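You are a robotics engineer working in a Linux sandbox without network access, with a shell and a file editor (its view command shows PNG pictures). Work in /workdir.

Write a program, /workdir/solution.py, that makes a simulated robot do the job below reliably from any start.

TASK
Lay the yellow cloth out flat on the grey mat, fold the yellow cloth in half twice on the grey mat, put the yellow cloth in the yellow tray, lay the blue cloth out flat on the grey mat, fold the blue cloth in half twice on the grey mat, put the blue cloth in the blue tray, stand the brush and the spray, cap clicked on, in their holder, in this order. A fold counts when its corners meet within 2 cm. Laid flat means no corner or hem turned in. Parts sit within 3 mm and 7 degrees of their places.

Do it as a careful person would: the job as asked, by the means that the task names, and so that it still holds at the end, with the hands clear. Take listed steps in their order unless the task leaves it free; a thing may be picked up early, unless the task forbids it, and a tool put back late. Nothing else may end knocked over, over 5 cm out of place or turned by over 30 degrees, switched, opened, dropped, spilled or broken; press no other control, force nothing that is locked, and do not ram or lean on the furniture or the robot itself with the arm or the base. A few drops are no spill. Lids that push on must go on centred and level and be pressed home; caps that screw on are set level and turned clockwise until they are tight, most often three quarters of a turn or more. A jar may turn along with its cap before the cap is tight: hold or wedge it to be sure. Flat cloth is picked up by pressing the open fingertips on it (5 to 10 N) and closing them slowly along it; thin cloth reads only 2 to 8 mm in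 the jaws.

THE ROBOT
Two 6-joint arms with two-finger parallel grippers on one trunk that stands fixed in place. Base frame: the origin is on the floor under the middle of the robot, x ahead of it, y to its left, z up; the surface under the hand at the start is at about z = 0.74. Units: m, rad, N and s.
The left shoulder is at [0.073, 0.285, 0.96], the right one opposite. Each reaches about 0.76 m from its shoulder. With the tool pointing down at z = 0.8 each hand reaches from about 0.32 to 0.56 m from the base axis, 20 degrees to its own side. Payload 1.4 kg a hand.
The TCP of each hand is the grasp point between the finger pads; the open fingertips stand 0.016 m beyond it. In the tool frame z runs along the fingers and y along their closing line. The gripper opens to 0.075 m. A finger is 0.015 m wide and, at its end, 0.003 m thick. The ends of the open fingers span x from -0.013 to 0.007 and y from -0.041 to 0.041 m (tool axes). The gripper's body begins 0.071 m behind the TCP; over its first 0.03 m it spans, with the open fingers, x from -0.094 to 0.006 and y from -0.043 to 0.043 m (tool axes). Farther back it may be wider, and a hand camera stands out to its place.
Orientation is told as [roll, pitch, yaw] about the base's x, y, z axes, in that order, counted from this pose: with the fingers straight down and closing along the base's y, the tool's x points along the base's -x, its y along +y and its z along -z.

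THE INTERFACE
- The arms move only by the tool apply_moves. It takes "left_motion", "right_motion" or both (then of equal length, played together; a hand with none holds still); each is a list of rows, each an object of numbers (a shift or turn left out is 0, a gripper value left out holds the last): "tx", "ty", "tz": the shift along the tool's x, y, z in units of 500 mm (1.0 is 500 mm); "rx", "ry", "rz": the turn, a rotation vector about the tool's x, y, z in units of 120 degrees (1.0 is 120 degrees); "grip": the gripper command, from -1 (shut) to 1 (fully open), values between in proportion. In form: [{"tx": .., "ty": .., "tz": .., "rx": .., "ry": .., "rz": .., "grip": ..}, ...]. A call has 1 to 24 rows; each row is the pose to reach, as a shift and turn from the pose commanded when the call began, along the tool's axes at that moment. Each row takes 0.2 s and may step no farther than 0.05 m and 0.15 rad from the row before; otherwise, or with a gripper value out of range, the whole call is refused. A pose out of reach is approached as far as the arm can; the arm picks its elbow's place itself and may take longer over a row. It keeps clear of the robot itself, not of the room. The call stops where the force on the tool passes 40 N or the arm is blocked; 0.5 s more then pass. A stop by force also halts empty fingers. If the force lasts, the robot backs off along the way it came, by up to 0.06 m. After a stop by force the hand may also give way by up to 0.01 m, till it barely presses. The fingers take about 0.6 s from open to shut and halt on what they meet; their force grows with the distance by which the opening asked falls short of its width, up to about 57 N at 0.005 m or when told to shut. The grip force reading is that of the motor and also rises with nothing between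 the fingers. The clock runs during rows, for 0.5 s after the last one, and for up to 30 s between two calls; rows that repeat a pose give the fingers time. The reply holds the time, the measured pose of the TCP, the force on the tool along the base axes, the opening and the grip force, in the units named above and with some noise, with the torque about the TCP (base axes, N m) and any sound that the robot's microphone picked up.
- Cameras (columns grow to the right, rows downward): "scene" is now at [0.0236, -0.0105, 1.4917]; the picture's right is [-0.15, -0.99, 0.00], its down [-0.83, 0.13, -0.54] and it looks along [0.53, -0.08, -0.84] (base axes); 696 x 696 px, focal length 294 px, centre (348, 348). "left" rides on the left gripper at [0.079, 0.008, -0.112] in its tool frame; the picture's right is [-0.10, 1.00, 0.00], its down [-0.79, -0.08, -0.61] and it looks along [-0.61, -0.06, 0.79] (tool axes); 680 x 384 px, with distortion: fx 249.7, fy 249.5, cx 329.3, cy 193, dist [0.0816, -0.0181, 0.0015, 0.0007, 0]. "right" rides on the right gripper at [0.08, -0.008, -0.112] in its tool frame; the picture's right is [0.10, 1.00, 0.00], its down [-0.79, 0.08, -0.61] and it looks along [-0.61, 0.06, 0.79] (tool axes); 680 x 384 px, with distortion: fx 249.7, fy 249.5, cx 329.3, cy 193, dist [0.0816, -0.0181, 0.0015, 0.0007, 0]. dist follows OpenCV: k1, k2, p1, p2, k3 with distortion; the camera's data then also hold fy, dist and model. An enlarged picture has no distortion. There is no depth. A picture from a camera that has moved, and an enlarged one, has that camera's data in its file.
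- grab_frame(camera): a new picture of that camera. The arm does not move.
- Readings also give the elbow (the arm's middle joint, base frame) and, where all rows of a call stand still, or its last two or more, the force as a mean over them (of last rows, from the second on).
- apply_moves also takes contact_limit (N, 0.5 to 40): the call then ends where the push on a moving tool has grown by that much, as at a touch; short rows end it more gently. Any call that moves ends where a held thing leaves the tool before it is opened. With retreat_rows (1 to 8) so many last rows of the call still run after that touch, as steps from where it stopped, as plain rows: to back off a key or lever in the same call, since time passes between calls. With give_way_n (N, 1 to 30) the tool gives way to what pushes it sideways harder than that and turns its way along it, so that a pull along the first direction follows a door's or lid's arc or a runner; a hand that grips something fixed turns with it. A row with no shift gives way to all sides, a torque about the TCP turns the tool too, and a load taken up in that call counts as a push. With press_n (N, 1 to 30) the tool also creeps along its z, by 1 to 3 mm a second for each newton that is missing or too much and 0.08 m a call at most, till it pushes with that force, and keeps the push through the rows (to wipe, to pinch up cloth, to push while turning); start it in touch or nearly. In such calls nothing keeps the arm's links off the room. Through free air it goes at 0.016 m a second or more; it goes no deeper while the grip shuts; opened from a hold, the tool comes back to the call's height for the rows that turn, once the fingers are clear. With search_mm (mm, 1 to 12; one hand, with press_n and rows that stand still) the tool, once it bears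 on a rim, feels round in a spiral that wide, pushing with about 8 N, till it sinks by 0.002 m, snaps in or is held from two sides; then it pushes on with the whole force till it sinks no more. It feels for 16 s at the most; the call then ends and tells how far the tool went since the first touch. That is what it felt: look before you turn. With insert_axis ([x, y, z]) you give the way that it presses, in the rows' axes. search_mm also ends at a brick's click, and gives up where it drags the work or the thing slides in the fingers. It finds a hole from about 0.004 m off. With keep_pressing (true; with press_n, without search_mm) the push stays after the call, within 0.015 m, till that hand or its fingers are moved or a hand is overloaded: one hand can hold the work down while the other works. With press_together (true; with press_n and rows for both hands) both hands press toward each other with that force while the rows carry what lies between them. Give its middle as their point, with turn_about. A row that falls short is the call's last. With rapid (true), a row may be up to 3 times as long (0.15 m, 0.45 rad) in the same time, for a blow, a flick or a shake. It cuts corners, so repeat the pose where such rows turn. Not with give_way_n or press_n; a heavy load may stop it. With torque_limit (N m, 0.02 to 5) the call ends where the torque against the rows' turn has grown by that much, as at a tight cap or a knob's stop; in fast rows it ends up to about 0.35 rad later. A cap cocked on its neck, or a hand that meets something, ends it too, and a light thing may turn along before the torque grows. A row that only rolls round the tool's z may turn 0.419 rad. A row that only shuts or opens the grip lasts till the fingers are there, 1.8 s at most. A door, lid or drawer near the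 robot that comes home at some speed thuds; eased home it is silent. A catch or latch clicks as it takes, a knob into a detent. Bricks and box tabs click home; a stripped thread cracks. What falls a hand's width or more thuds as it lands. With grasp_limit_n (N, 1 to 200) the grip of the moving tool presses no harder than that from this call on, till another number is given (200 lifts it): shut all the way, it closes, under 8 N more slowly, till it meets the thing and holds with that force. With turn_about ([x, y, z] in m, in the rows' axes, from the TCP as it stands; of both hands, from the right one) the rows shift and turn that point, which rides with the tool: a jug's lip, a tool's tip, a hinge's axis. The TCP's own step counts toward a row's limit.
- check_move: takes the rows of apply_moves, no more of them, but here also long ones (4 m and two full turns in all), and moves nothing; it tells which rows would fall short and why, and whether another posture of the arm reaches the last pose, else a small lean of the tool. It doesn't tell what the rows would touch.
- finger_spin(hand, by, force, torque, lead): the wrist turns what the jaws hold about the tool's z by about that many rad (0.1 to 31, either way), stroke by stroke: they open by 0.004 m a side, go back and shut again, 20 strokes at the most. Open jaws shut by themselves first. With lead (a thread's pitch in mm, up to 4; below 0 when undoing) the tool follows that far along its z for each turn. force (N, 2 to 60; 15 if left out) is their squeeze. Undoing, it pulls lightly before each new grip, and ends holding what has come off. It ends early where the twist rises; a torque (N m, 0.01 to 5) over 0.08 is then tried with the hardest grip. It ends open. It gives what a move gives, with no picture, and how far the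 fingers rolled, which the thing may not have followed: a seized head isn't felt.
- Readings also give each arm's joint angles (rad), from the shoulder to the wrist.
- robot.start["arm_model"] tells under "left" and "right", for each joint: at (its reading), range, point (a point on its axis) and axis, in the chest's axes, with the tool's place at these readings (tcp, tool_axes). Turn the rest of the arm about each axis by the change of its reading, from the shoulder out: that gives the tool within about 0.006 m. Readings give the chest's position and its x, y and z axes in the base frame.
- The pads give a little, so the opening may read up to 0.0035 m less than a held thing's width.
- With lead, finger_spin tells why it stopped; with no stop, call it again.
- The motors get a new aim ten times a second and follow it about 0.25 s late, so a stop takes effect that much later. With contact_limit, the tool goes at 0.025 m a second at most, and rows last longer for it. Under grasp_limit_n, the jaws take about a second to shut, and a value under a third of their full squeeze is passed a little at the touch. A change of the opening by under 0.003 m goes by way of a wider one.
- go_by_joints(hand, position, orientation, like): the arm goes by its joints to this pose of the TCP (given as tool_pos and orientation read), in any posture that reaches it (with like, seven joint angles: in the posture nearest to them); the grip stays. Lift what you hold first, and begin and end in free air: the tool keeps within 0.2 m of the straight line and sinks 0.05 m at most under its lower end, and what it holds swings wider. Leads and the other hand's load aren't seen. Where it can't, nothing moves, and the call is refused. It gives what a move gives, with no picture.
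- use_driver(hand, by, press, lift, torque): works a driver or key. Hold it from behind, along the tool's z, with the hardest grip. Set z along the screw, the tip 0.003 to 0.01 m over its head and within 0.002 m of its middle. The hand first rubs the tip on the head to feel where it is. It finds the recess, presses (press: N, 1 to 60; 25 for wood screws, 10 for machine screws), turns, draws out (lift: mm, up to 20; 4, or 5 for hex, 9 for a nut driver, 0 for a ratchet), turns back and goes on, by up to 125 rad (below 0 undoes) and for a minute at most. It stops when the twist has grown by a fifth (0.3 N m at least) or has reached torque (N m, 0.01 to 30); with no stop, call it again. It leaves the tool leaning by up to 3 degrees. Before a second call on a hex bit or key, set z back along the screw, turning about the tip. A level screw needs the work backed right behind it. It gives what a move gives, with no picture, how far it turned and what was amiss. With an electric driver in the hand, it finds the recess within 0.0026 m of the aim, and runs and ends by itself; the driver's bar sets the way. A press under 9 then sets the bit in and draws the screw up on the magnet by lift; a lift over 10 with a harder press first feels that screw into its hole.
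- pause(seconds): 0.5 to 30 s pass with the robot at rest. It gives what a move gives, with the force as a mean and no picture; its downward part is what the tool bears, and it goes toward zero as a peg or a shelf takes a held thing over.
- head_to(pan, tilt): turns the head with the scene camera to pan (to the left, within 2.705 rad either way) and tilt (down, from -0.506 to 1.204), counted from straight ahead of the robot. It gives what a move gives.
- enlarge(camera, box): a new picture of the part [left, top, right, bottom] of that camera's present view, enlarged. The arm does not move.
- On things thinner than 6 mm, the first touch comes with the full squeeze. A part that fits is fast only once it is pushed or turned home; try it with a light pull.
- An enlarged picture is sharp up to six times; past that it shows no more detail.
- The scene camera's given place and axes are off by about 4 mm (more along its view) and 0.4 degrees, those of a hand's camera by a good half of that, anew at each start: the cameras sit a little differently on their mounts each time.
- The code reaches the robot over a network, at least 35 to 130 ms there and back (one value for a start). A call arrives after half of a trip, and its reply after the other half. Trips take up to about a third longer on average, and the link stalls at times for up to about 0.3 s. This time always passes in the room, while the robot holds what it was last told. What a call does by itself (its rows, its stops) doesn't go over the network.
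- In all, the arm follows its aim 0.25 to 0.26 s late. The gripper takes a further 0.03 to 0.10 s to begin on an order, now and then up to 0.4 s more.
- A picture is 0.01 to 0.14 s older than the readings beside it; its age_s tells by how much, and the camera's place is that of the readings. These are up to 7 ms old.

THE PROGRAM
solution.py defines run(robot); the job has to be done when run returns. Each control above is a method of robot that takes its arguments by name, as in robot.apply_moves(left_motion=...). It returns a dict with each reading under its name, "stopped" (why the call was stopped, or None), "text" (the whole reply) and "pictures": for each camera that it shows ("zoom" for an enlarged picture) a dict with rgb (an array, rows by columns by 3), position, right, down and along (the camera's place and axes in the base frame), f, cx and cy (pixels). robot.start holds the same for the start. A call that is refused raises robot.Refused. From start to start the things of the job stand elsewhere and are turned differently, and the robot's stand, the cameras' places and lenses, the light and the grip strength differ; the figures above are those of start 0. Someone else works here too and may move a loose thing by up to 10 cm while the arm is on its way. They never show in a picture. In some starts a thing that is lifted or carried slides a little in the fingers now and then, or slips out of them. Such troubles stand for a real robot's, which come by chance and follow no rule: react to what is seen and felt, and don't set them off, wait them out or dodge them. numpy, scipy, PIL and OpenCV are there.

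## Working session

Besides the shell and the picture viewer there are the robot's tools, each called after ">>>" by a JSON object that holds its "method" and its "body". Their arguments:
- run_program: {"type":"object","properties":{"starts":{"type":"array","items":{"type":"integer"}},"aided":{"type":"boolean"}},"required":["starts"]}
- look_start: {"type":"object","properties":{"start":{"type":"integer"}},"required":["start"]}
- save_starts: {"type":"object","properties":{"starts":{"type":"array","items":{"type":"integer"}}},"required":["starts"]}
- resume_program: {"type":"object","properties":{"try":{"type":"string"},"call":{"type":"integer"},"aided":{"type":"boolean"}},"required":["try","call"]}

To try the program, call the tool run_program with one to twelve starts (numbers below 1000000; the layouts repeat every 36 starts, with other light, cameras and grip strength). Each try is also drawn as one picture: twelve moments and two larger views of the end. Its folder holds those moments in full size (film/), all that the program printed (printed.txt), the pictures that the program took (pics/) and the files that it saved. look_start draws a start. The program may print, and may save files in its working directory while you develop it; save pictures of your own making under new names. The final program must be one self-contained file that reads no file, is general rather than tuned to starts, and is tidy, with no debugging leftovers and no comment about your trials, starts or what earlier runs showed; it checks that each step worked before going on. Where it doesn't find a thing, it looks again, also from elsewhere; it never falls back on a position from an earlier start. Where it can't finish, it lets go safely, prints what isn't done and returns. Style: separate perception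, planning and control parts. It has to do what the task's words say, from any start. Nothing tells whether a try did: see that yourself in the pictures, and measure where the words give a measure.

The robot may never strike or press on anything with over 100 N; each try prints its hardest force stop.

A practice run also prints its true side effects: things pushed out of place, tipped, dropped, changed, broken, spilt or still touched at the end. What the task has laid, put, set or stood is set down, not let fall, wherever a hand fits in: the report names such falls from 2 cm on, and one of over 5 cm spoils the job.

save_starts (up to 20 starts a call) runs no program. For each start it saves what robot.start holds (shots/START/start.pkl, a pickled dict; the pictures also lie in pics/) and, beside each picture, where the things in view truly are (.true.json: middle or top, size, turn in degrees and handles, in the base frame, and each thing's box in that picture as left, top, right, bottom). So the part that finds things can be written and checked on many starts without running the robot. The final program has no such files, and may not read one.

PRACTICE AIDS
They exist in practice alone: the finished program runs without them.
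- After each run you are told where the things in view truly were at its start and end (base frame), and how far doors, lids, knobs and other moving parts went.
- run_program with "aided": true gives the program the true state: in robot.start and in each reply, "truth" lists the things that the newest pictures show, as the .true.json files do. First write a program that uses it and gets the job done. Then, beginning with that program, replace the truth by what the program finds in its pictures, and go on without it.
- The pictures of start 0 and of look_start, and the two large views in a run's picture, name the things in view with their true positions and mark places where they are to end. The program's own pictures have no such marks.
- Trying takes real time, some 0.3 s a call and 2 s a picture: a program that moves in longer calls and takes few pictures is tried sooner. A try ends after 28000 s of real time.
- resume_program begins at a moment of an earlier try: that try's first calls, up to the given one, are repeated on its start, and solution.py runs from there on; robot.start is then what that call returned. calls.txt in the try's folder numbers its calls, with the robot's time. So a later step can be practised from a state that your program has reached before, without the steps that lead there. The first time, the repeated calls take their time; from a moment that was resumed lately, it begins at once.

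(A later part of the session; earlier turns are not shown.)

View /tmp/a.png

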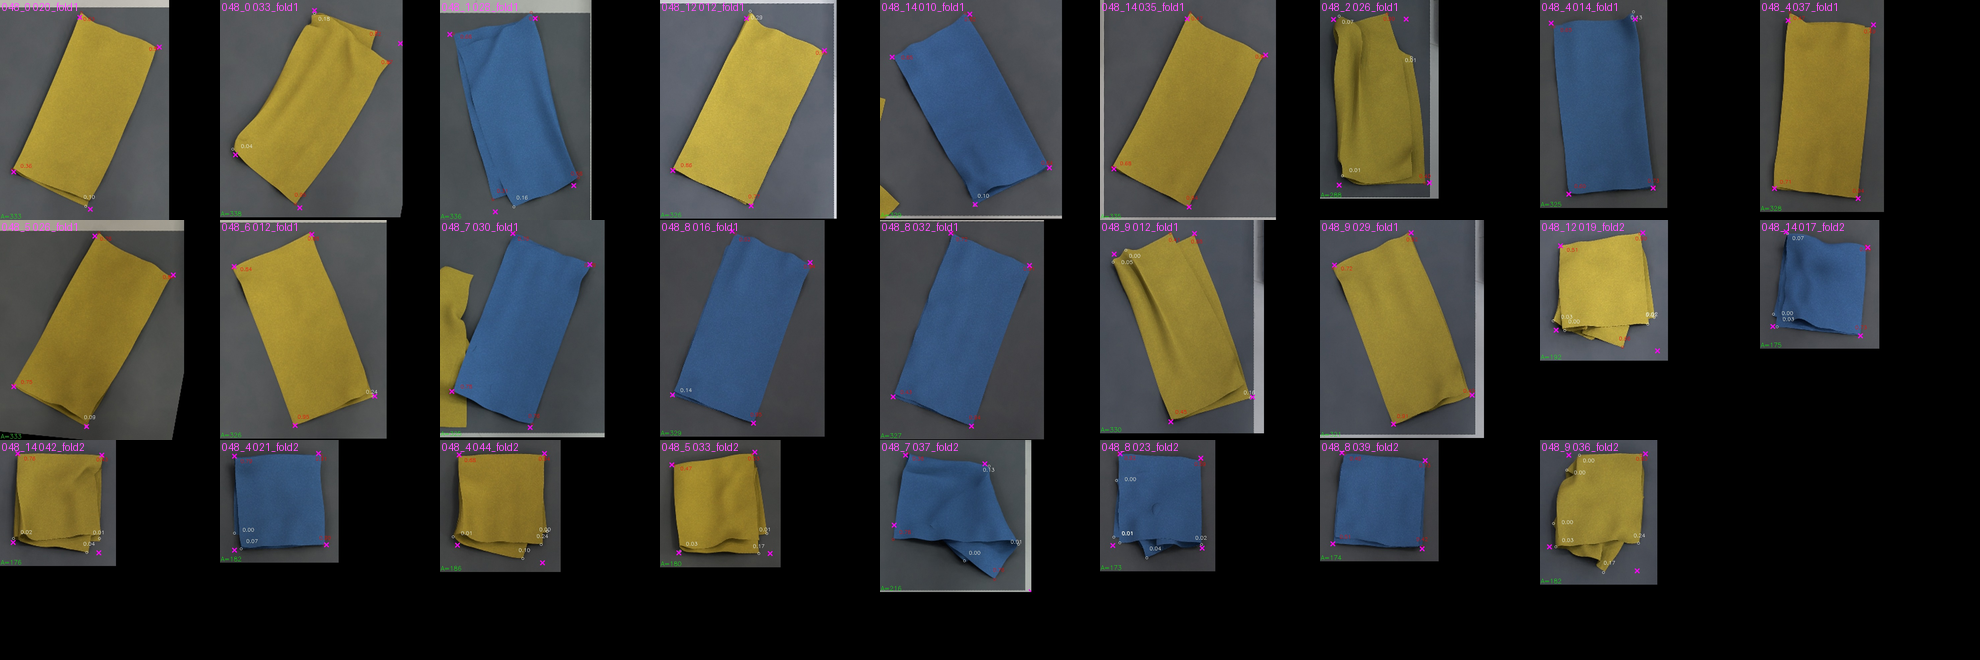

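```bash
cd /workdir; wc -l src/*.py; cat src/00_head.py src/10_geometry.py src/30_cloth.py
```

```text
    26 src/00_head.py
   264 src/10_geometry.py
   167 src/20_calib.py
   295 src/30_cloth.py
   203 src/35_items.py
   203 src/40_plan.py
   397 src/45_clothplan.py
   108 src/47_itemplan.py
   274 src/50_control.py
    49 src/60_setup.py
   193 src/70_clothhands.py
   121 src/75_itemhand.py
   274 src/80_clothjob.py
   125 src/85_itemjob.py
  2699 total
"""Fold two cloths into their trays, then stand the brush and the capped spray in their holder.

Parts: geometry and models, perception, planning, control, and the job itself.
Lengths are in metres, in a frame in which the mat lies level at TABLE.
"""
import itertools
import re
from collections import Counter
from dataclasses import dataclass, replace

import cv2
import numpy as np
from scipy import ndimage
from scipy.optimize import least_squares
from scipy.spatial.transform import Rotation

HANDS = ("left", "right")
SIDE = {"left": 1.0, "right": -1.0}
TABLE = 0.74
MAT_HALF = 0.17
UP = np.array([0.0, 0.0, 1.0])


class Failed(Exception):
    """A step did not work and has no further remedy."""


# ----------------------------------------------------------------------------
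# Geometry and models
# ----------------------------------------------------------------------------

POINTING_DOWN = np.diag([-1.0, 1.0, -1.0])
TIP = np.array([0.0, 0.0, 0.016])
FULL_OPENING = 0.075


def mirrored_balls(*rows):
    """Rows of balls (x, y, z, radius in the tool's axes) from a first to a last, on both sides of the hand."""
    return np.vstack([np.linspace(*row) * [1, side, 1, 1] for side in (-1, 1) for row in rows])


FINGER_BALLS = mirrored_balls(([0.0, 0.004, 0.01, 0.006], [-0.025, 0.012, -0.06, 0.021], 5))
HAND_BALLS = mirrored_balls(
    ([-0.092, 0.051, -0.088, 0.012], [0.006, 0.071, -0.088, 0.012], 5),  # body
    ([-0.092, 0.017, -0.088, 0.012], [0.006, 0.024, -0.088, 0.012], 3),
    ([0.079, 0.004, -0.112, 0.018], [0.0, 0.0, -0.15, 0.011], 4),  # camera
    ([-0.044, 0.0, -0.12, 0.035], [-0.044, 0.0, -0.145, 0.04], 2))  # barrel


def rot(vector):
    return cv2.Rodrigues(np.asarray(vector, float))[0]


def rot_vector(matrix):
    return Rotation.from_matrix(matrix).as_rotvec()


def unit(vector):
    vector = np.asarray(vector, float)
    return vector / max(np.linalg.norm(vector), 1e-12)


def norm(vector):
    return float(np.linalg.norm(vector))


def heading(vector):
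    return float(np.arctan2(vector[1], vector[0]))


def along(angle):
    return np.array([np.cos(angle), np.sin(angle)])


def left_of(vector):
    return np.array([-vector[1], vector[0]])


def wrap(angle, period=2 * np.pi):
    return (angle + period / 2) % period - period / 2


def turned(vector, angle):
    return np.asarray(vector, float) @ rot([0, 0, angle])[:2, :2].T


def at(xy, height=0.0):
    """The point that lies so high above the table."""
    return np.array([xy[0], xy[1], TABLE + height])


def tool_axes(yaw, lean=0.0):
    """Fingers down, leaning forward along yaw, with a level closing line."""
    return rot([0, 0, yaw]) @ rot([0, -lean, 0]) @ POINTING_DOWN


@dataclass
class Pose:
    p: np.ndarray
    R: np.ndarray

    def moved(self, shift):
        return Pose(self.p + shift, self.R)

    def led(self, lead):
        """This pose shifted and turned by a lead that is given in the base's axes."""
        return Pose(self.p + lead.p, lead.R @ self.R)

    def towards(self, other, share):
        turn = rot_vector(self.R.T @ other.R)
        return Pose(self.p + share * (other.p - self.p), self.R @ rot(share * turn))

    @property
    def tip(self):
        return self.p + self.R @ TIP


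def tip_pose(point, axes):
    """The tool pose that has the fingertips at this point."""
    return Pose(np.asarray(point, float) - axes @ TIP, axes)


class Arm:
    """Kinematics of one arm, and the errors between its readings and its true pose."""

    UPPER, FORE, DROP = 0.264, np.array([0.245, 0.0, 0.06]), 0.074
    WRIST_TO_TCP = np.array([0.044, 0.0, 0.1664])
    LOW = np.array([-2.583, -1.535, 0.66, -1.535, 0.035, -2.059])
    HIGH = np.array([3.019, 2.059, 2.95, 1.535, 3.106, 2.059])
    RESERVE = np.array([0.0, 0.0, 0.07, 0.0, 0.0, 0.0])  # a nearly straight elbow gains little reach

    STIFFNESS = np.array([70.0, 70.0, 70.0, 14.0, 12.0, 10.0])
    LAG = np.array([0.0037, 0.011, 0.008, 0.005, 0.006, 0.0065])  # by which friction keeps a joint behind its aim

    def __init__(self, hand):
        self.side = SIDE[hand]
        self.base = np.array([0.06, 0.3 * self.side, 0.96])
        self.errors = np.zeros(18)  # joints, base turn, base shift, camera turn, camera shift

    def chain(self, q):
        """Tool pose and the joints' places for these joint angles."""
        R = rot([0, 0, -self.side * q[0]])
        shoulder = self.base + R @ [0.02, 0, 0]
        R = R @ rot([0, q[1], 0])
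        elbow = shoulder + R @ [0, 0, self.UPPER]
        R = R @ rot([0, q[2] - np.pi / 2, 0])
        forearm_end = elbow + R @ self.FORE
        R = R @ rot([0, q[3] - np.pi / 2, 0])
        wrist = forearm_end + R @ [0, 0, -self.DROP]
        R = R @ rot([self.side * (q[4] - np.pi / 2), 0, 0]) @ rot([0, 0, self.side * q[5]]) @ POINTING_DOWN
        return Pose(wrist + R @ self.WRIST_TO_TCP, R), np.array([shoulder, elbow, forearm_end, wrist])

    def joints(self, pose):
        """Joint angles for a pose; the arm is stretched out toward one beyond its length."""
        wrist = pose.p - pose.R @ self.WRIST_TO_TCP - self.base
        azimuth = heading(wrist)
        M = rot([0, 0, -azimuth]) @ pose.R @ POINTING_DOWN
        pitch, sway, roll = np.arctan2(M[0, 2], M[2, 2]), -np.arcsin(M[1, 2]), np.arctan2(M[1, 0], M[1, 1])
        r = norm(wrist[:2]) - 0.02 + self.DROP * np.sin(pitch)
        z = wrist[2] + self.DROP * np.cos(pitch)
        upper, fore, kink = self.UPPER, norm(self.FORE), np.arctan2(self.FORE[2], self.FORE[0])
        spans = np.sqrt(upper ** 2 + fore ** 2 + 2 * upper * fore * np.cos(np.array([self.HIGH[2], self.LOW[2]]) - kink))
        span = float(np.clip(np.hypot(r, z), *spans))
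        q2 = np.pi / 2 - np.arctan2(z, r) - np.arccos((upper ** 2 + span ** 2 - fore ** 2) / (2 * upper * span))
        q3 = np.arccos((span ** 2 - upper ** 2 - fore ** 2) / (2 * upper * fore)) + kink
        return np.array([-self.side * azimuth, q2, q3, pitch - q2 - q3 + np.pi,
                         np.pi / 2 + self.side * sway, self.side * roll])

    def margin(self, pose):
        """How far (rad) the nearest joint is from its end; negative out of reach."""
        q = self.joints(pose) - self.errors[:6]
        return float(min((q - self.LOW - self.RESERVE).min(), (self.HIGH - q).min()))

    def within_reach(self, pose):
        return self.chain(np.clip(self.joints(pose), self.LOW + 0.01, self.HIGH - 0.01))[0]

    def overcoming(self, start, goal):
        """The command that takes the tool from start to goal against the joints' friction."""
        q = self.joints(goal)
        change = q - self.joints(goal.towards(start, min(1.0, 0.03 / (norm(goal.p - start.p) + 1e-6))))
        return self.chain(q + 0.75 * self.LAG * np.clip(change / 0.003, -1, 1))[0]

    def _offset(self, pose, change):
        """The pose that the arm takes when its joints turn on by so much."""
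        q = self.joints(pose)
        turned = self.chain(q + change)[0]
        return Pose(pose.p + turned.p - self.chain(q)[0].p, turned.R)

    def give(self, pose, force):
        """How far the command must lead the tool for the soft joints to push with this force."""
        q = self.joints(pose)
        here = self.chain(q)[0]
        levers = np.array([self.chain(q + step)[0].p - here.p for step in 1e-5 * np.eye(6)]) / 1e-5
        ahead = self.chain(q + levers @ force / self.STIFFNESS)[0]
        return Pose(ahead.p - here.p, ahead.R @ here.R.T)

    def balls(self, pose, opening=0.04):
        """Middles and radii of balls that stand for the fingers, the hand and the forearm."""
        _, elbow, forearm_end, wrist = self.chain(self.joints(pose))[1]
        arm = [[*wrist, 0.05], [*(wrist + forearm_end) / 2, 0.063], [*forearm_end, 0.062],
               *([*(forearm_end + share * (elbow - forearm_end)), 0.045] for share in (0.2, 0.4, 0.6, 0.8, 1.0))]
        hand = np.vstack([FINGER_BALLS + np.sign(FINGER_BALLS) * [0, opening / 2, 0, 0], HAND_BALLS])
        return np.vstack([np.c_[pose.p + hand[:, :3] @ pose.R.T, hand[:, 3]], arm])

    def true_pose(self, reading, errors=None):
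        errors = self.errors if errors is None else errors
        pose = self._offset(reading, errors[:6])
        turn = rot(errors[6:9])
        return Pose(self.base + errors[9:12] + turn @ (pose.p - self.base), turn @ pose.R)

    def reading_for(self, pose):
        """The reading at which the tool truly has this pose."""
        turn = rot(self.errors[6:9]).T
        pose = Pose(self.base + turn @ (pose.p - self.base - self.errors[9:12]), turn @ pose.R)
        return self._offset(pose, -self.errors[:6])

    def true_camera(self, reading, camera, errors=None):
        """The hand camera's true pose, from the tool's reading and the camera's told pose."""
        errors = self.errors if errors is None else errors
        tool = self.true_pose(reading, errors)
        place = reading.R.T @ (camera.p - reading.p) + errors[15:18]
        return Pose(tool.p + tool.R @ place, tool.R @ rot(errors[12:15]) @ reading.R.T @ camera.R)


def clearance(balls, others):
    return float((np.linalg.norm(balls[:, None, :3] - others[:, :3], axis=-1) - balls[:, 3:] - others[:, 3]).min())


class View:
    """A picture with its camera."""

    def __init__(self, picture):
        self.rgb = np.asarray(picture["rgb"])
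        self.told = Pose(np.array(picture["position"], float),
                         Rotation.from_matrix(np.stack([picture[k] for k in ("right", "down", "along")], 1)).as_matrix())
        self.pose = self.told
        self.focal = np.array([picture["f"], picture.get("fy", picture["f"])], float)
        self.centre = np.array([picture["cx"], picture["cy"]], float)
        self.dist = np.array(picture.get("dist", np.zeros(5)), float)

    def project(self, points, pose=None):
        pose = pose or self.pose
        local = (np.asarray(points, float) - pose.p) @ pose.R
        depth = np.maximum(local[..., 2], 1e-3)
        x, y = local[..., 0] / depth, local[..., 1] / depth
        if self.dist.any():
            k1, k2, p1, p2 = self.dist[:4]
            r2 = np.minimum(x * x + y * y, 3.0)
            gain = 1 + k1 * r2 + k2 * r2 * r2
            x, y = (x * gain + 2 * p1 * x * y + p2 * (r2 + 2 * x * x),
                    y * gain + 2 * p2 * x * y + p1 * (r2 + 2 * y * y))
        return np.stack([x, y], -1) * self.focal + self.centre

    def rays(self, pixels):
        flat = (np.asarray(pixels, float).reshape(-1, 1, 2) - self.centre) / self.focal
        flat = cv2.undistortPoints(flat, np.eye(3), self.dist).reshape(-1, 2)
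        return (np.c_[flat, np.ones(len(flat))] @ self.pose.R.T).reshape(np.shape(pixels)[:-1] + (3,))

    def on_level(self, pixels, height=0.0):
        """Where these pixels' rays meet the level so high above the table."""
        rays = self.rays(pixels)
        return self.pose.p + rays * ((TABLE + height - self.pose.p[2]) / rays[..., 2:])

    def sample(self, image, points):
        pixels = self.project(points).astype(np.float32)
        return cv2.remap(image, pixels[..., 0], pixels[..., 1], cv2.INTER_LINEAR)


class Grid:
    """A raster over the table, seen from above with the far side at the top."""

    def __init__(self, middle, half, step):
        self.step = step
        self.shape = tuple(int(round(2 * h / step)) + 1 for h in np.broadcast_to(half, 2))
        self.origin = np.asarray(middle, float)[:2] + (np.array(self.shape) - 1) / 2 * step

    def place(self, pixels):
        return self.origin - np.asarray(pixels, float)[..., ::-1] * self.step

    def pixel(self, places):
        return ((self.origin - np.asarray(places, float)[..., :2]) / self.step)[..., ::-1]

    def points(self, height=0.0):
        rows, columns = np.indices(self.shape)
        return np.dstack([self.place(np.dstack([columns, rows])), np.full(self.shape, TABLE + height)])

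    def look_up(self, image, places):
        pixels = self.pixel(places)
        return ndimage.map_coordinates(image.astype(np.float32), [pixels[..., 1], pixels[..., 0]], order=1)

# ----------------------------------------------------------------------------
# Perception: trays and cloths
# ----------------------------------------------------------------------------

COLOURS = {"yellow": (24, 122), "blue": (106, 95)}  # hue, least saturation
TRAY_HALF, TRAY_RIM, TRAY_FLOOR = 0.088, 0.02, 0.004
CLOTH_SIDE, CLOTH_HEIGHT = 0.25, 0.002
SPREAD_AREA = 0.044
SHARP = 0.25  # the least squareness of a free corner


def colour_mask(view, colour):
    hue, least = COLOURS[colour]
    hsv = cv2.cvtColor(cv2.GaussianBlur(view.rgb, (0, 0), 0.7), cv2.COLOR_RGB2HSV).astype(np.float32)
    return ((abs(wrap(hsv[..., 0] - hue, 180)) < 11) & (hsv[..., 1] > least) & (hsv[..., 2] > 25)).astype(np.uint8)


def hull_mask(view, points):
    hull = cv2.convexHull(np.round(view.project(points) * 8).astype(np.int32))
    return cv2.fillConvexPoly(np.zeros(view.rgb.shape[:2], np.uint8), hull, 1, shift=3)


def tray_box(tray, margin=0.0):
    return [at(place, height) for place in tray.place(SQUARE * (TRAY_HALF + margin)) for height in (0.0, TRAY_RIM)]


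def find_tray(view, colour):
    """The square of this colour that has a tray's size, or None."""
    mask = colour_mask(view, colour).astype(np.float32)
    grid = Grid(view.on_level(np.array(mask.shape[::-1]) / 2), 0.45, 0.003)
    top = view.sample(mask, grid.points(TRAY_RIM / 2))
    size, best = int(2 * TRAY_HALF / grid.step), (0.0, None)
    for yaw in np.radians(np.arange(-45, 45, 5)):
        turn = cv2.getRotationMatrix2D(tuple((np.array(top.shape) - 1) / 2), -np.degrees(yaw), 1.0)
        upright = cv2.warpAffine(top, turn, top.shape)
        inside, near, far = (cv2.blur(upright, (n, n)) * n * n for n in (size - 2, size + 4, size + 10))
        score = 3 * inside / (size - 2) ** 2 - 2 - (far - near) / (12 * size + 84)
        row, column = np.unravel_index(score.argmax(), score.shape)
        pixel = cv2.invertAffineTransform(turn) @ [column, row, 1]
        best = max(best, (score.max(), Square(grid.place(pixel), yaw)), key=lambda pair: pair[0])
    return refine_tray(view, mask, best[1]) if best[0] > 0.35 else None


def tray_is_at(view, colour, tray):
    return colour_mask(view, colour)[hull_mask(view, tray_box(tray, -0.003)) > 0].mean() > 0.95


def refine_tray(view, mask, tray):
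    """Fit the tray's silhouette to the mask's border."""
    inner = cv2.distanceTransform(mask.astype(np.uint8), cv2.DIST_L2, 5)
    distance = cv2.distanceTransform(1 - mask.astype(np.uint8), cv2.DIST_L2, 5) - inner
    shares = np.linspace(0.12, 0.88, 15)[:, None]

    def gaps(x):
        square, points = Square(x[:2], x[2]), []
        corners = square.place(SQUARE * TRAY_HALF)
        for a, b in zip(corners, np.roll(corners, -1, 0)):
            faces_camera = left_of(b - a) @ (view.pose.p[:2] - a) < 0
            points += [at(place, 0.002 if faces_camera else TRAY_RIM) for place in a + shares * (b - a)]
        return ndimage.map_coordinates(distance, view.project(points).T[::-1], order=1, mode="nearest")

    x = least_squares(gaps, [*tray.middle, tray.yaw], loss="cauchy", f_scale=2.0, x_scale=[0.01, 0.01, 0.1]).x
    return Square(x[:2], x[2])


def resampled(loop, step=0.001):
    closed = np.vstack([loop, loop[:1]])
    length = np.r_[0, np.cumsum(np.linalg.norm(np.diff(closed, axis=0), axis=1))]
    marks = np.arange(0, length[-1], step)
    return np.stack([np.interp(marks, length, closed[:, k]) for k in (0, 1)], 1)


def signed_area(loop):
    return 0.5 * float(np.sum(loop[:, 0] * np.roll(loop[:, 1], -1) - loop[:, 1] * np.roll(loop[:, 0], -1)))


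@dataclass
class Corner:
    """A sharp turn of a cloth's outline, which runs counterclockwise."""
    place: np.ndarray
    index: int
    edges: np.ndarray  # directions of the outline's two arms: the one before, the one after
    angle: float
    square: float  # near 1 for a sharp right angle
    quality: float  # near 1 if it also lies flat and single

    @property
    def inward(self):
        return unit(self.edges.sum(0))


@dataclass
class Hem:
    """A stretch of the outline that may be a hem between two corners."""
    ends: np.ndarray
    ways: np.ndarray  # its direction from each end
    length: float
    score: float  # above 0 for a likely one


class Cloth:
    """A cloth as one picture shows it, laid onto the table's plane."""

    def __init__(self, view, mask, hidden, height):
        self.view, self.mask, self.height = view, mask, height
        contour = max(cv2.findContours(mask, cv2.RETR_EXTERNAL, cv2.CHAIN_APPROX_NONE)[0], key=len)[:, 0]
        contour = ndimage.gaussian_filter1d(contour.astype(float), 1.0, axis=0, mode="wrap")
        outline = resampled(view.on_level(contour, height)[:, :2])
        self.outline = outline if signed_area(outline) > 0 else outline[::-1]
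        self.area = signed_area(self.outline)
        self.grid = Grid((outline.min(0) + outline.max(0)) / 2, np.ptp(outline, axis=0) / 2 + 0.02, 0.001)
        self.filled = cv2.fillPoly(np.zeros(self.grid.shape, np.uint8),
                                   [np.round(self.grid.pixel(outline)).astype(np.int32)], 1)
        self.depth = cv2.distanceTransform(self.filled, cv2.DIST_L2, 5) * self.grid.step
        self.middle = self.grid.place(np.argwhere(self.filled).mean(0)[::-1])
        self.top = view.sample(view.rgb, self.grid.points(height))
        self.creases = self._creases()
        pixels = np.round(view.project([at(place, height) for place in self.outline])).astype(int)
        pixels = np.clip(pixels, 0, np.array(mask.shape[::-1]) - 1)
        self.cut = cv2.dilate(hidden, np.ones((9, 9), np.uint8))[pixels[:, 1], pixels[:, 0]] > 0
        self.corners = self._corners()

    def _creases(self):
        """The steepness of the shading within the outline, in shares of the brightness per millimetre."""
        inside = (self.depth > 0.0025).astype(np.float32)
        light = np.log(self.top.max(-1).astype(np.float32) + 5)
        smooth = cv2.GaussianBlur(light * inside, (0, 0), 1.5) / (cv2.GaussianBlur(inside, (0, 0), 1.5) + 1e-6)
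        return np.hypot(*np.gradient(smooth)) * inside

    def stretch(self, index, first, last):
        return self.outline[np.arange(index + first, index + last, np.sign(last - first)) % len(self.outline)]

    def _angles(self, span):
        before, after = (np.roll(self.outline, k, 0) - self.outline for k in (span, -span))
        return (np.arctan2(*before.T[::-1]) - np.arctan2(*after.T[::-1])) % (2 * np.pi)

    def _corners(self):
        sharp, wide = self._angles(9), self._angles(30)
        turn = sharp + self._angles(18)
        peaks = (turn == ndimage.minimum_filter1d(turn, 21, mode="wrap")) & (np.minimum(sharp, wide + 0.2) < 2.5)
        corners = []
        for index in np.nonzero(peaks & ~ndimage.maximum_filter1d(self.cut, 21, mode="wrap"))[0]:
            arms = [self.stretch(index, 3 * way, 22 * way) for way in (-1, 1)]
            edges = np.array([unit(arm[-7:].mean(0) - arm[:7].mean(0)) for arm in arms])
            angle = (heading(edges[0]) - heading(edges[1])) % (2 * np.pi)
            place = self.outline[index]
            if 0.5 < angle < 2.4:
                normals = np.array([left_of(edge) for edge in edges])
                meeting = np.linalg.solve(normals, [n @ arm.mean(0) for n, arm in zip(normals, arms)])
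                place = meeting if norm(meeting - place) < 0.005 else place
            shape = np.array([(sharp[index] - 1.68) / 0.3, (angle - np.pi / 2) / 0.25, (wide[index] - np.pi / 2) / 0.35])
            near = (np.linalg.norm(self.grid.points()[..., :2] - place, axis=-1) < 0.04) & (self.depth > 0.003)
            creased = np.percentile(self.creases[near], 92) if near.any() else 1.0
            square = float(np.exp(-shape @ shape / 4))
            corners.append(Corner(place, int(index), edges, angle, square, square / (1 + (creased / 0.03) ** 2)))
        return corners

    def hems(self):
        """Stretches between two corners, scored by how long, straight and smooth they are."""
        hems = []
        for a, b in itertools.permutations([corner for corner in self.corners if corner.angle < 2.6], 2):
            count, chord, line = (b.index - a.index) % len(self.outline), norm(b.place - a.place), unit(b.place - a.place)
            if not 0.12 < chord < CLOTH_SIDE + 0.018 or not 100 < count < 330:
                continue
            points = self.stretch(a.index, 0, count)
            insets = (points - a.place) @ left_of(line)
            band = points[count // 8:-count // 8:2, None] + np.outer([0.004, 0.008, 0.014, 0.022], left_of(line))
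            rough = np.minimum(self.grid.look_up(self.creases, band), 0.05).mean()
            length = min(CLOTH_SIDE, chord + 0.6 * (count / 1000 - chord) * (insets.min() > -0.015))
            ends = sum(0.6 * c.square + 0.3 * c.quality - 0.5 * max(0.0, c.angle - 1.9) for c in (a, b))
            score = 8 * (length - CLOTH_SIDE) + 25 * insets.min() - 6 * insets.max() - 50 * rough + ends
            ways = np.array([unit(points[55] - points[8]), unit(points[-55] - points[-8])])
            hems.append(Hem(np.array([a.place, b.place]), ways, length, float(score)))
        return hems

    def within(self, place, distance):
        """The middle of what lies of the cloth at this distance from a place on its outline."""
        places = self.grid.place(np.argwhere(self.filled)[:, ::-1])
        return places[np.argsort(abs(np.linalg.norm(places - place, axis=1) - distance))[:150]].mean(0)

    def tip(self, place):
        """The sharp, free corner at this place, or None."""
        tips = [corner for corner in self.corners if norm(corner.place - place) < 0.016 and corner.square > SHARP]
        return max(tips, key=lambda corner: corner.square, default=None)


class Quad:
    """Four straight hems fitted to a cloth's outline, counterclockwise."""

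    def __init__(self, cloth):
        outline = cloth.outline
        corners = cv2.boxPoints(cv2.minAreaRect(outline.astype(np.float32))).astype(float)
        corners = corners if signed_area(corners) > 0 else corners[::-1]
        for _ in range(3):
            shares, insets = self._measure(corners, outline)
            lines = []
            for k, start in enumerate(corners):
                mine = (abs(insets).argmin(0) == k) & (abs(shares[k] - 0.5) < 0.4)
                points = outline[mine] if mine.sum() > 10 else np.array([start, corners[(k + 1) % 4]])
                line = cv2.fitLine((1000 * points).astype(np.float32), cv2.DIST_HUBER, 0, 0.01, 0.01).ravel()
                lines.append([*left_of(line[:2]), left_of(line[:2]) @ line[2:] / 1000])
            pairs = np.stack([np.roll(lines, 1, 0), lines], 1)
            if abs(np.linalg.det(pairs[..., :2])).min() < 0.5:
                break
            corners = np.linalg.solve(pairs[..., :2], pairs[..., 2:])[..., 0]
        shares, insets = self._measure(corners, outline)
        self.corners, self.middle = corners, corners.mean(0)
        self.lengths = np.linalg.norm(np.roll(corners, -1, 0) - corners, axis=1)
        self.midpoints = (np.roll(corners, -1, 0) + corners) / 2
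        self.corner_gaps = np.maximum(np.linalg.norm(outline[:, None] - corners, axis=-1).min(0), 0.0)
        self.hem_gaps = np.array([np.max(abs(insets[k]), initial=0.0,
                                         where=(abs(insets).argmin(0) == k) & (abs(shares[k] - 0.5) < 0.4))
                                  for k in range(4)])

    @staticmethod
    def _measure(corners, points):
        """For each hem and point: how far along the hem it lies, as a share, and how far inside."""
        hems = np.roll(corners, -1, 0) - corners
        offsets = points - corners[:, None]
        lengths = np.linalg.norm(hems, axis=1, keepdims=True) + 1e-9
        return ((offsets * hems[:, None]).sum(-1) / lengths ** 2,
                (offsets * (hems[:, ::-1] * [-1, 1])[:, None]).sum(-1) / lengths)

    def inward(self, k):
        return unit(unit(self.corners[k - 1] - self.corners[k]) + unit(self.corners[(k + 1) % 4] - self.corners[k]))

    def hem(self, k, cloth):
        """This side as a hem, between the cloth's nearest points to its corners."""
        corners = np.roll(self.corners, -k, 0)[:2]
        way = unit(corners[1] - corners[0])
        ends = cloth.outline[np.linalg.norm(cloth.outline[:, None] - corners, axis=-1).argmin(0)]
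        flaw = self.corner_gaps[k] + self.corner_gaps[(k + 1) % 4] + self.hem_gaps[k]
        return Hem(ends, np.array([way, -way]), min(CLOTH_SIDE, self.lengths[k]), -12 * flaw + 8 * min(0.0, self.lengths[k] - CLOTH_SIDE))

    def facing(self, way):
        """The number of the hem that lies farthest this way."""
        return int(np.argmax([left_of(unit(self.corners[k] - self.corners[(k + 1) % 4])) @ way for k in range(4)]))


def is_spread(cloth, quad):
    """Whether the cloth lies single and four-sided, though it may be pleated or have a tip turned in."""
    return cloth.area > SPREAD_AREA and quad.hem_gaps.max() < 0.022 and 0.17 < quad.lengths.min() and quad.lengths.max() < 0.29


def has_full_size(cloth, quad):
    """Whether its hems are straight and of their whole length, whatever the tips are like."""
    ends = np.array([cloth.tip(corner).place if cloth.tip(corner) else corner for corner in quad.corners])
    sides = np.linalg.norm(ends - np.roll(ends, 1, 0), axis=1) - CLOTH_SIDE
    return sides.min() > -0.009 and sides.max() < 0.014 and cloth.area > 0.0605 and quad.hem_gaps.max() < 0.007


def is_folded(cloth, quad, way, length, width):
    """Whether the outline is a clean rectangle, so long across this way and so wide along it."""
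    sides = np.roll(quad.lengths, -quad.facing(way)) - [length, width] * 2
    return sides.min() > -0.012 and sides.max() < 0.015 and quad.corner_gaps.max() < 0.012 and quad.hem_gaps.max() < 0.009


def contact(cloth, tray):
    """The middle of where the cloth lies against the tray's rim or over it; None if it does not."""
    touching = abs(tray.offset(cloth.outline)).max(1) < TRAY_HALF + 0.012
    return cloth.outline[touching].mean(0) if touching.sum() > 8 else None


def overhang(mat, places):
    """How far these places reach beyond the mat."""
    return float(abs(mat.offset(places)).max() - MAT_HALF)


def find_cloth(view, colour, tray=None, hidden=None, height=CLOTH_HEIGHT):
    """The largest patch of this colour outside its tray, or None."""
    hidden = np.zeros(view.rgb.shape[:2], np.uint8) if hidden is None else hidden.astype(np.uint8)
    hidden[[0, -1]] = hidden[:, [0, -1]] = 1
    if tray is not None:
        hidden |= hull_mask(view, tray_box(tray, 0.004))
    mask = cv2.morphologyEx(colour_mask(view, colour) & (1 - hidden), cv2.MORPH_OPEN, np.ones((2, 2), np.uint8))
    mask = np.maximum(mask, np.roll(mask, -1, (0, 1))) & colour_mask(view, colour) & (1 - hidden)
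    count, labels, stats, _ = cv2.connectedComponentsWithStats(mask)
    if count < 2 or stats[1:, cv2.CC_STAT_AREA].max() < 600:
        return None
    return Cloth(view, (labels == 1 + stats[1:, cv2.CC_STAT_AREA].argmax()).astype(np.uint8), hidden, height)


def has_moved(before, now, colour):
    """Whether the later of two like pictures shows this colour where the earlier one does not."""
    new = colour_mask(now, colour) > cv2.dilate(colour_mask(before, colour), np.ones((7, 7), np.uint8))
    return cv2.morphologyEx(new.astype(np.uint8), cv2.MORPH_OPEN, np.ones((3, 3), np.uint8)).sum() > 200


def flap_lengths(view, colour, place, yaw):
    """How far the cloth reaches to either side of a hand that has gathered it at this place on its edge."""
    aside = np.arange(-0.135, 0.136, 0.002)
    strip = place + aside[:, None, None] * left_of(along(yaw)) + np.arange(0.0, 0.026, 0.005)[:, None] * along(yaw)
    points = np.dstack([strip, np.full(strip.shape[:2], TABLE + CLOTH_HEIGHT)])
    covered = view.sample(colour_mask(view, colour), points).mean(1) > 0.4
    return np.array([-aside[covered].min(initial=0.0), aside[covered].max(initial=0.0)])
```

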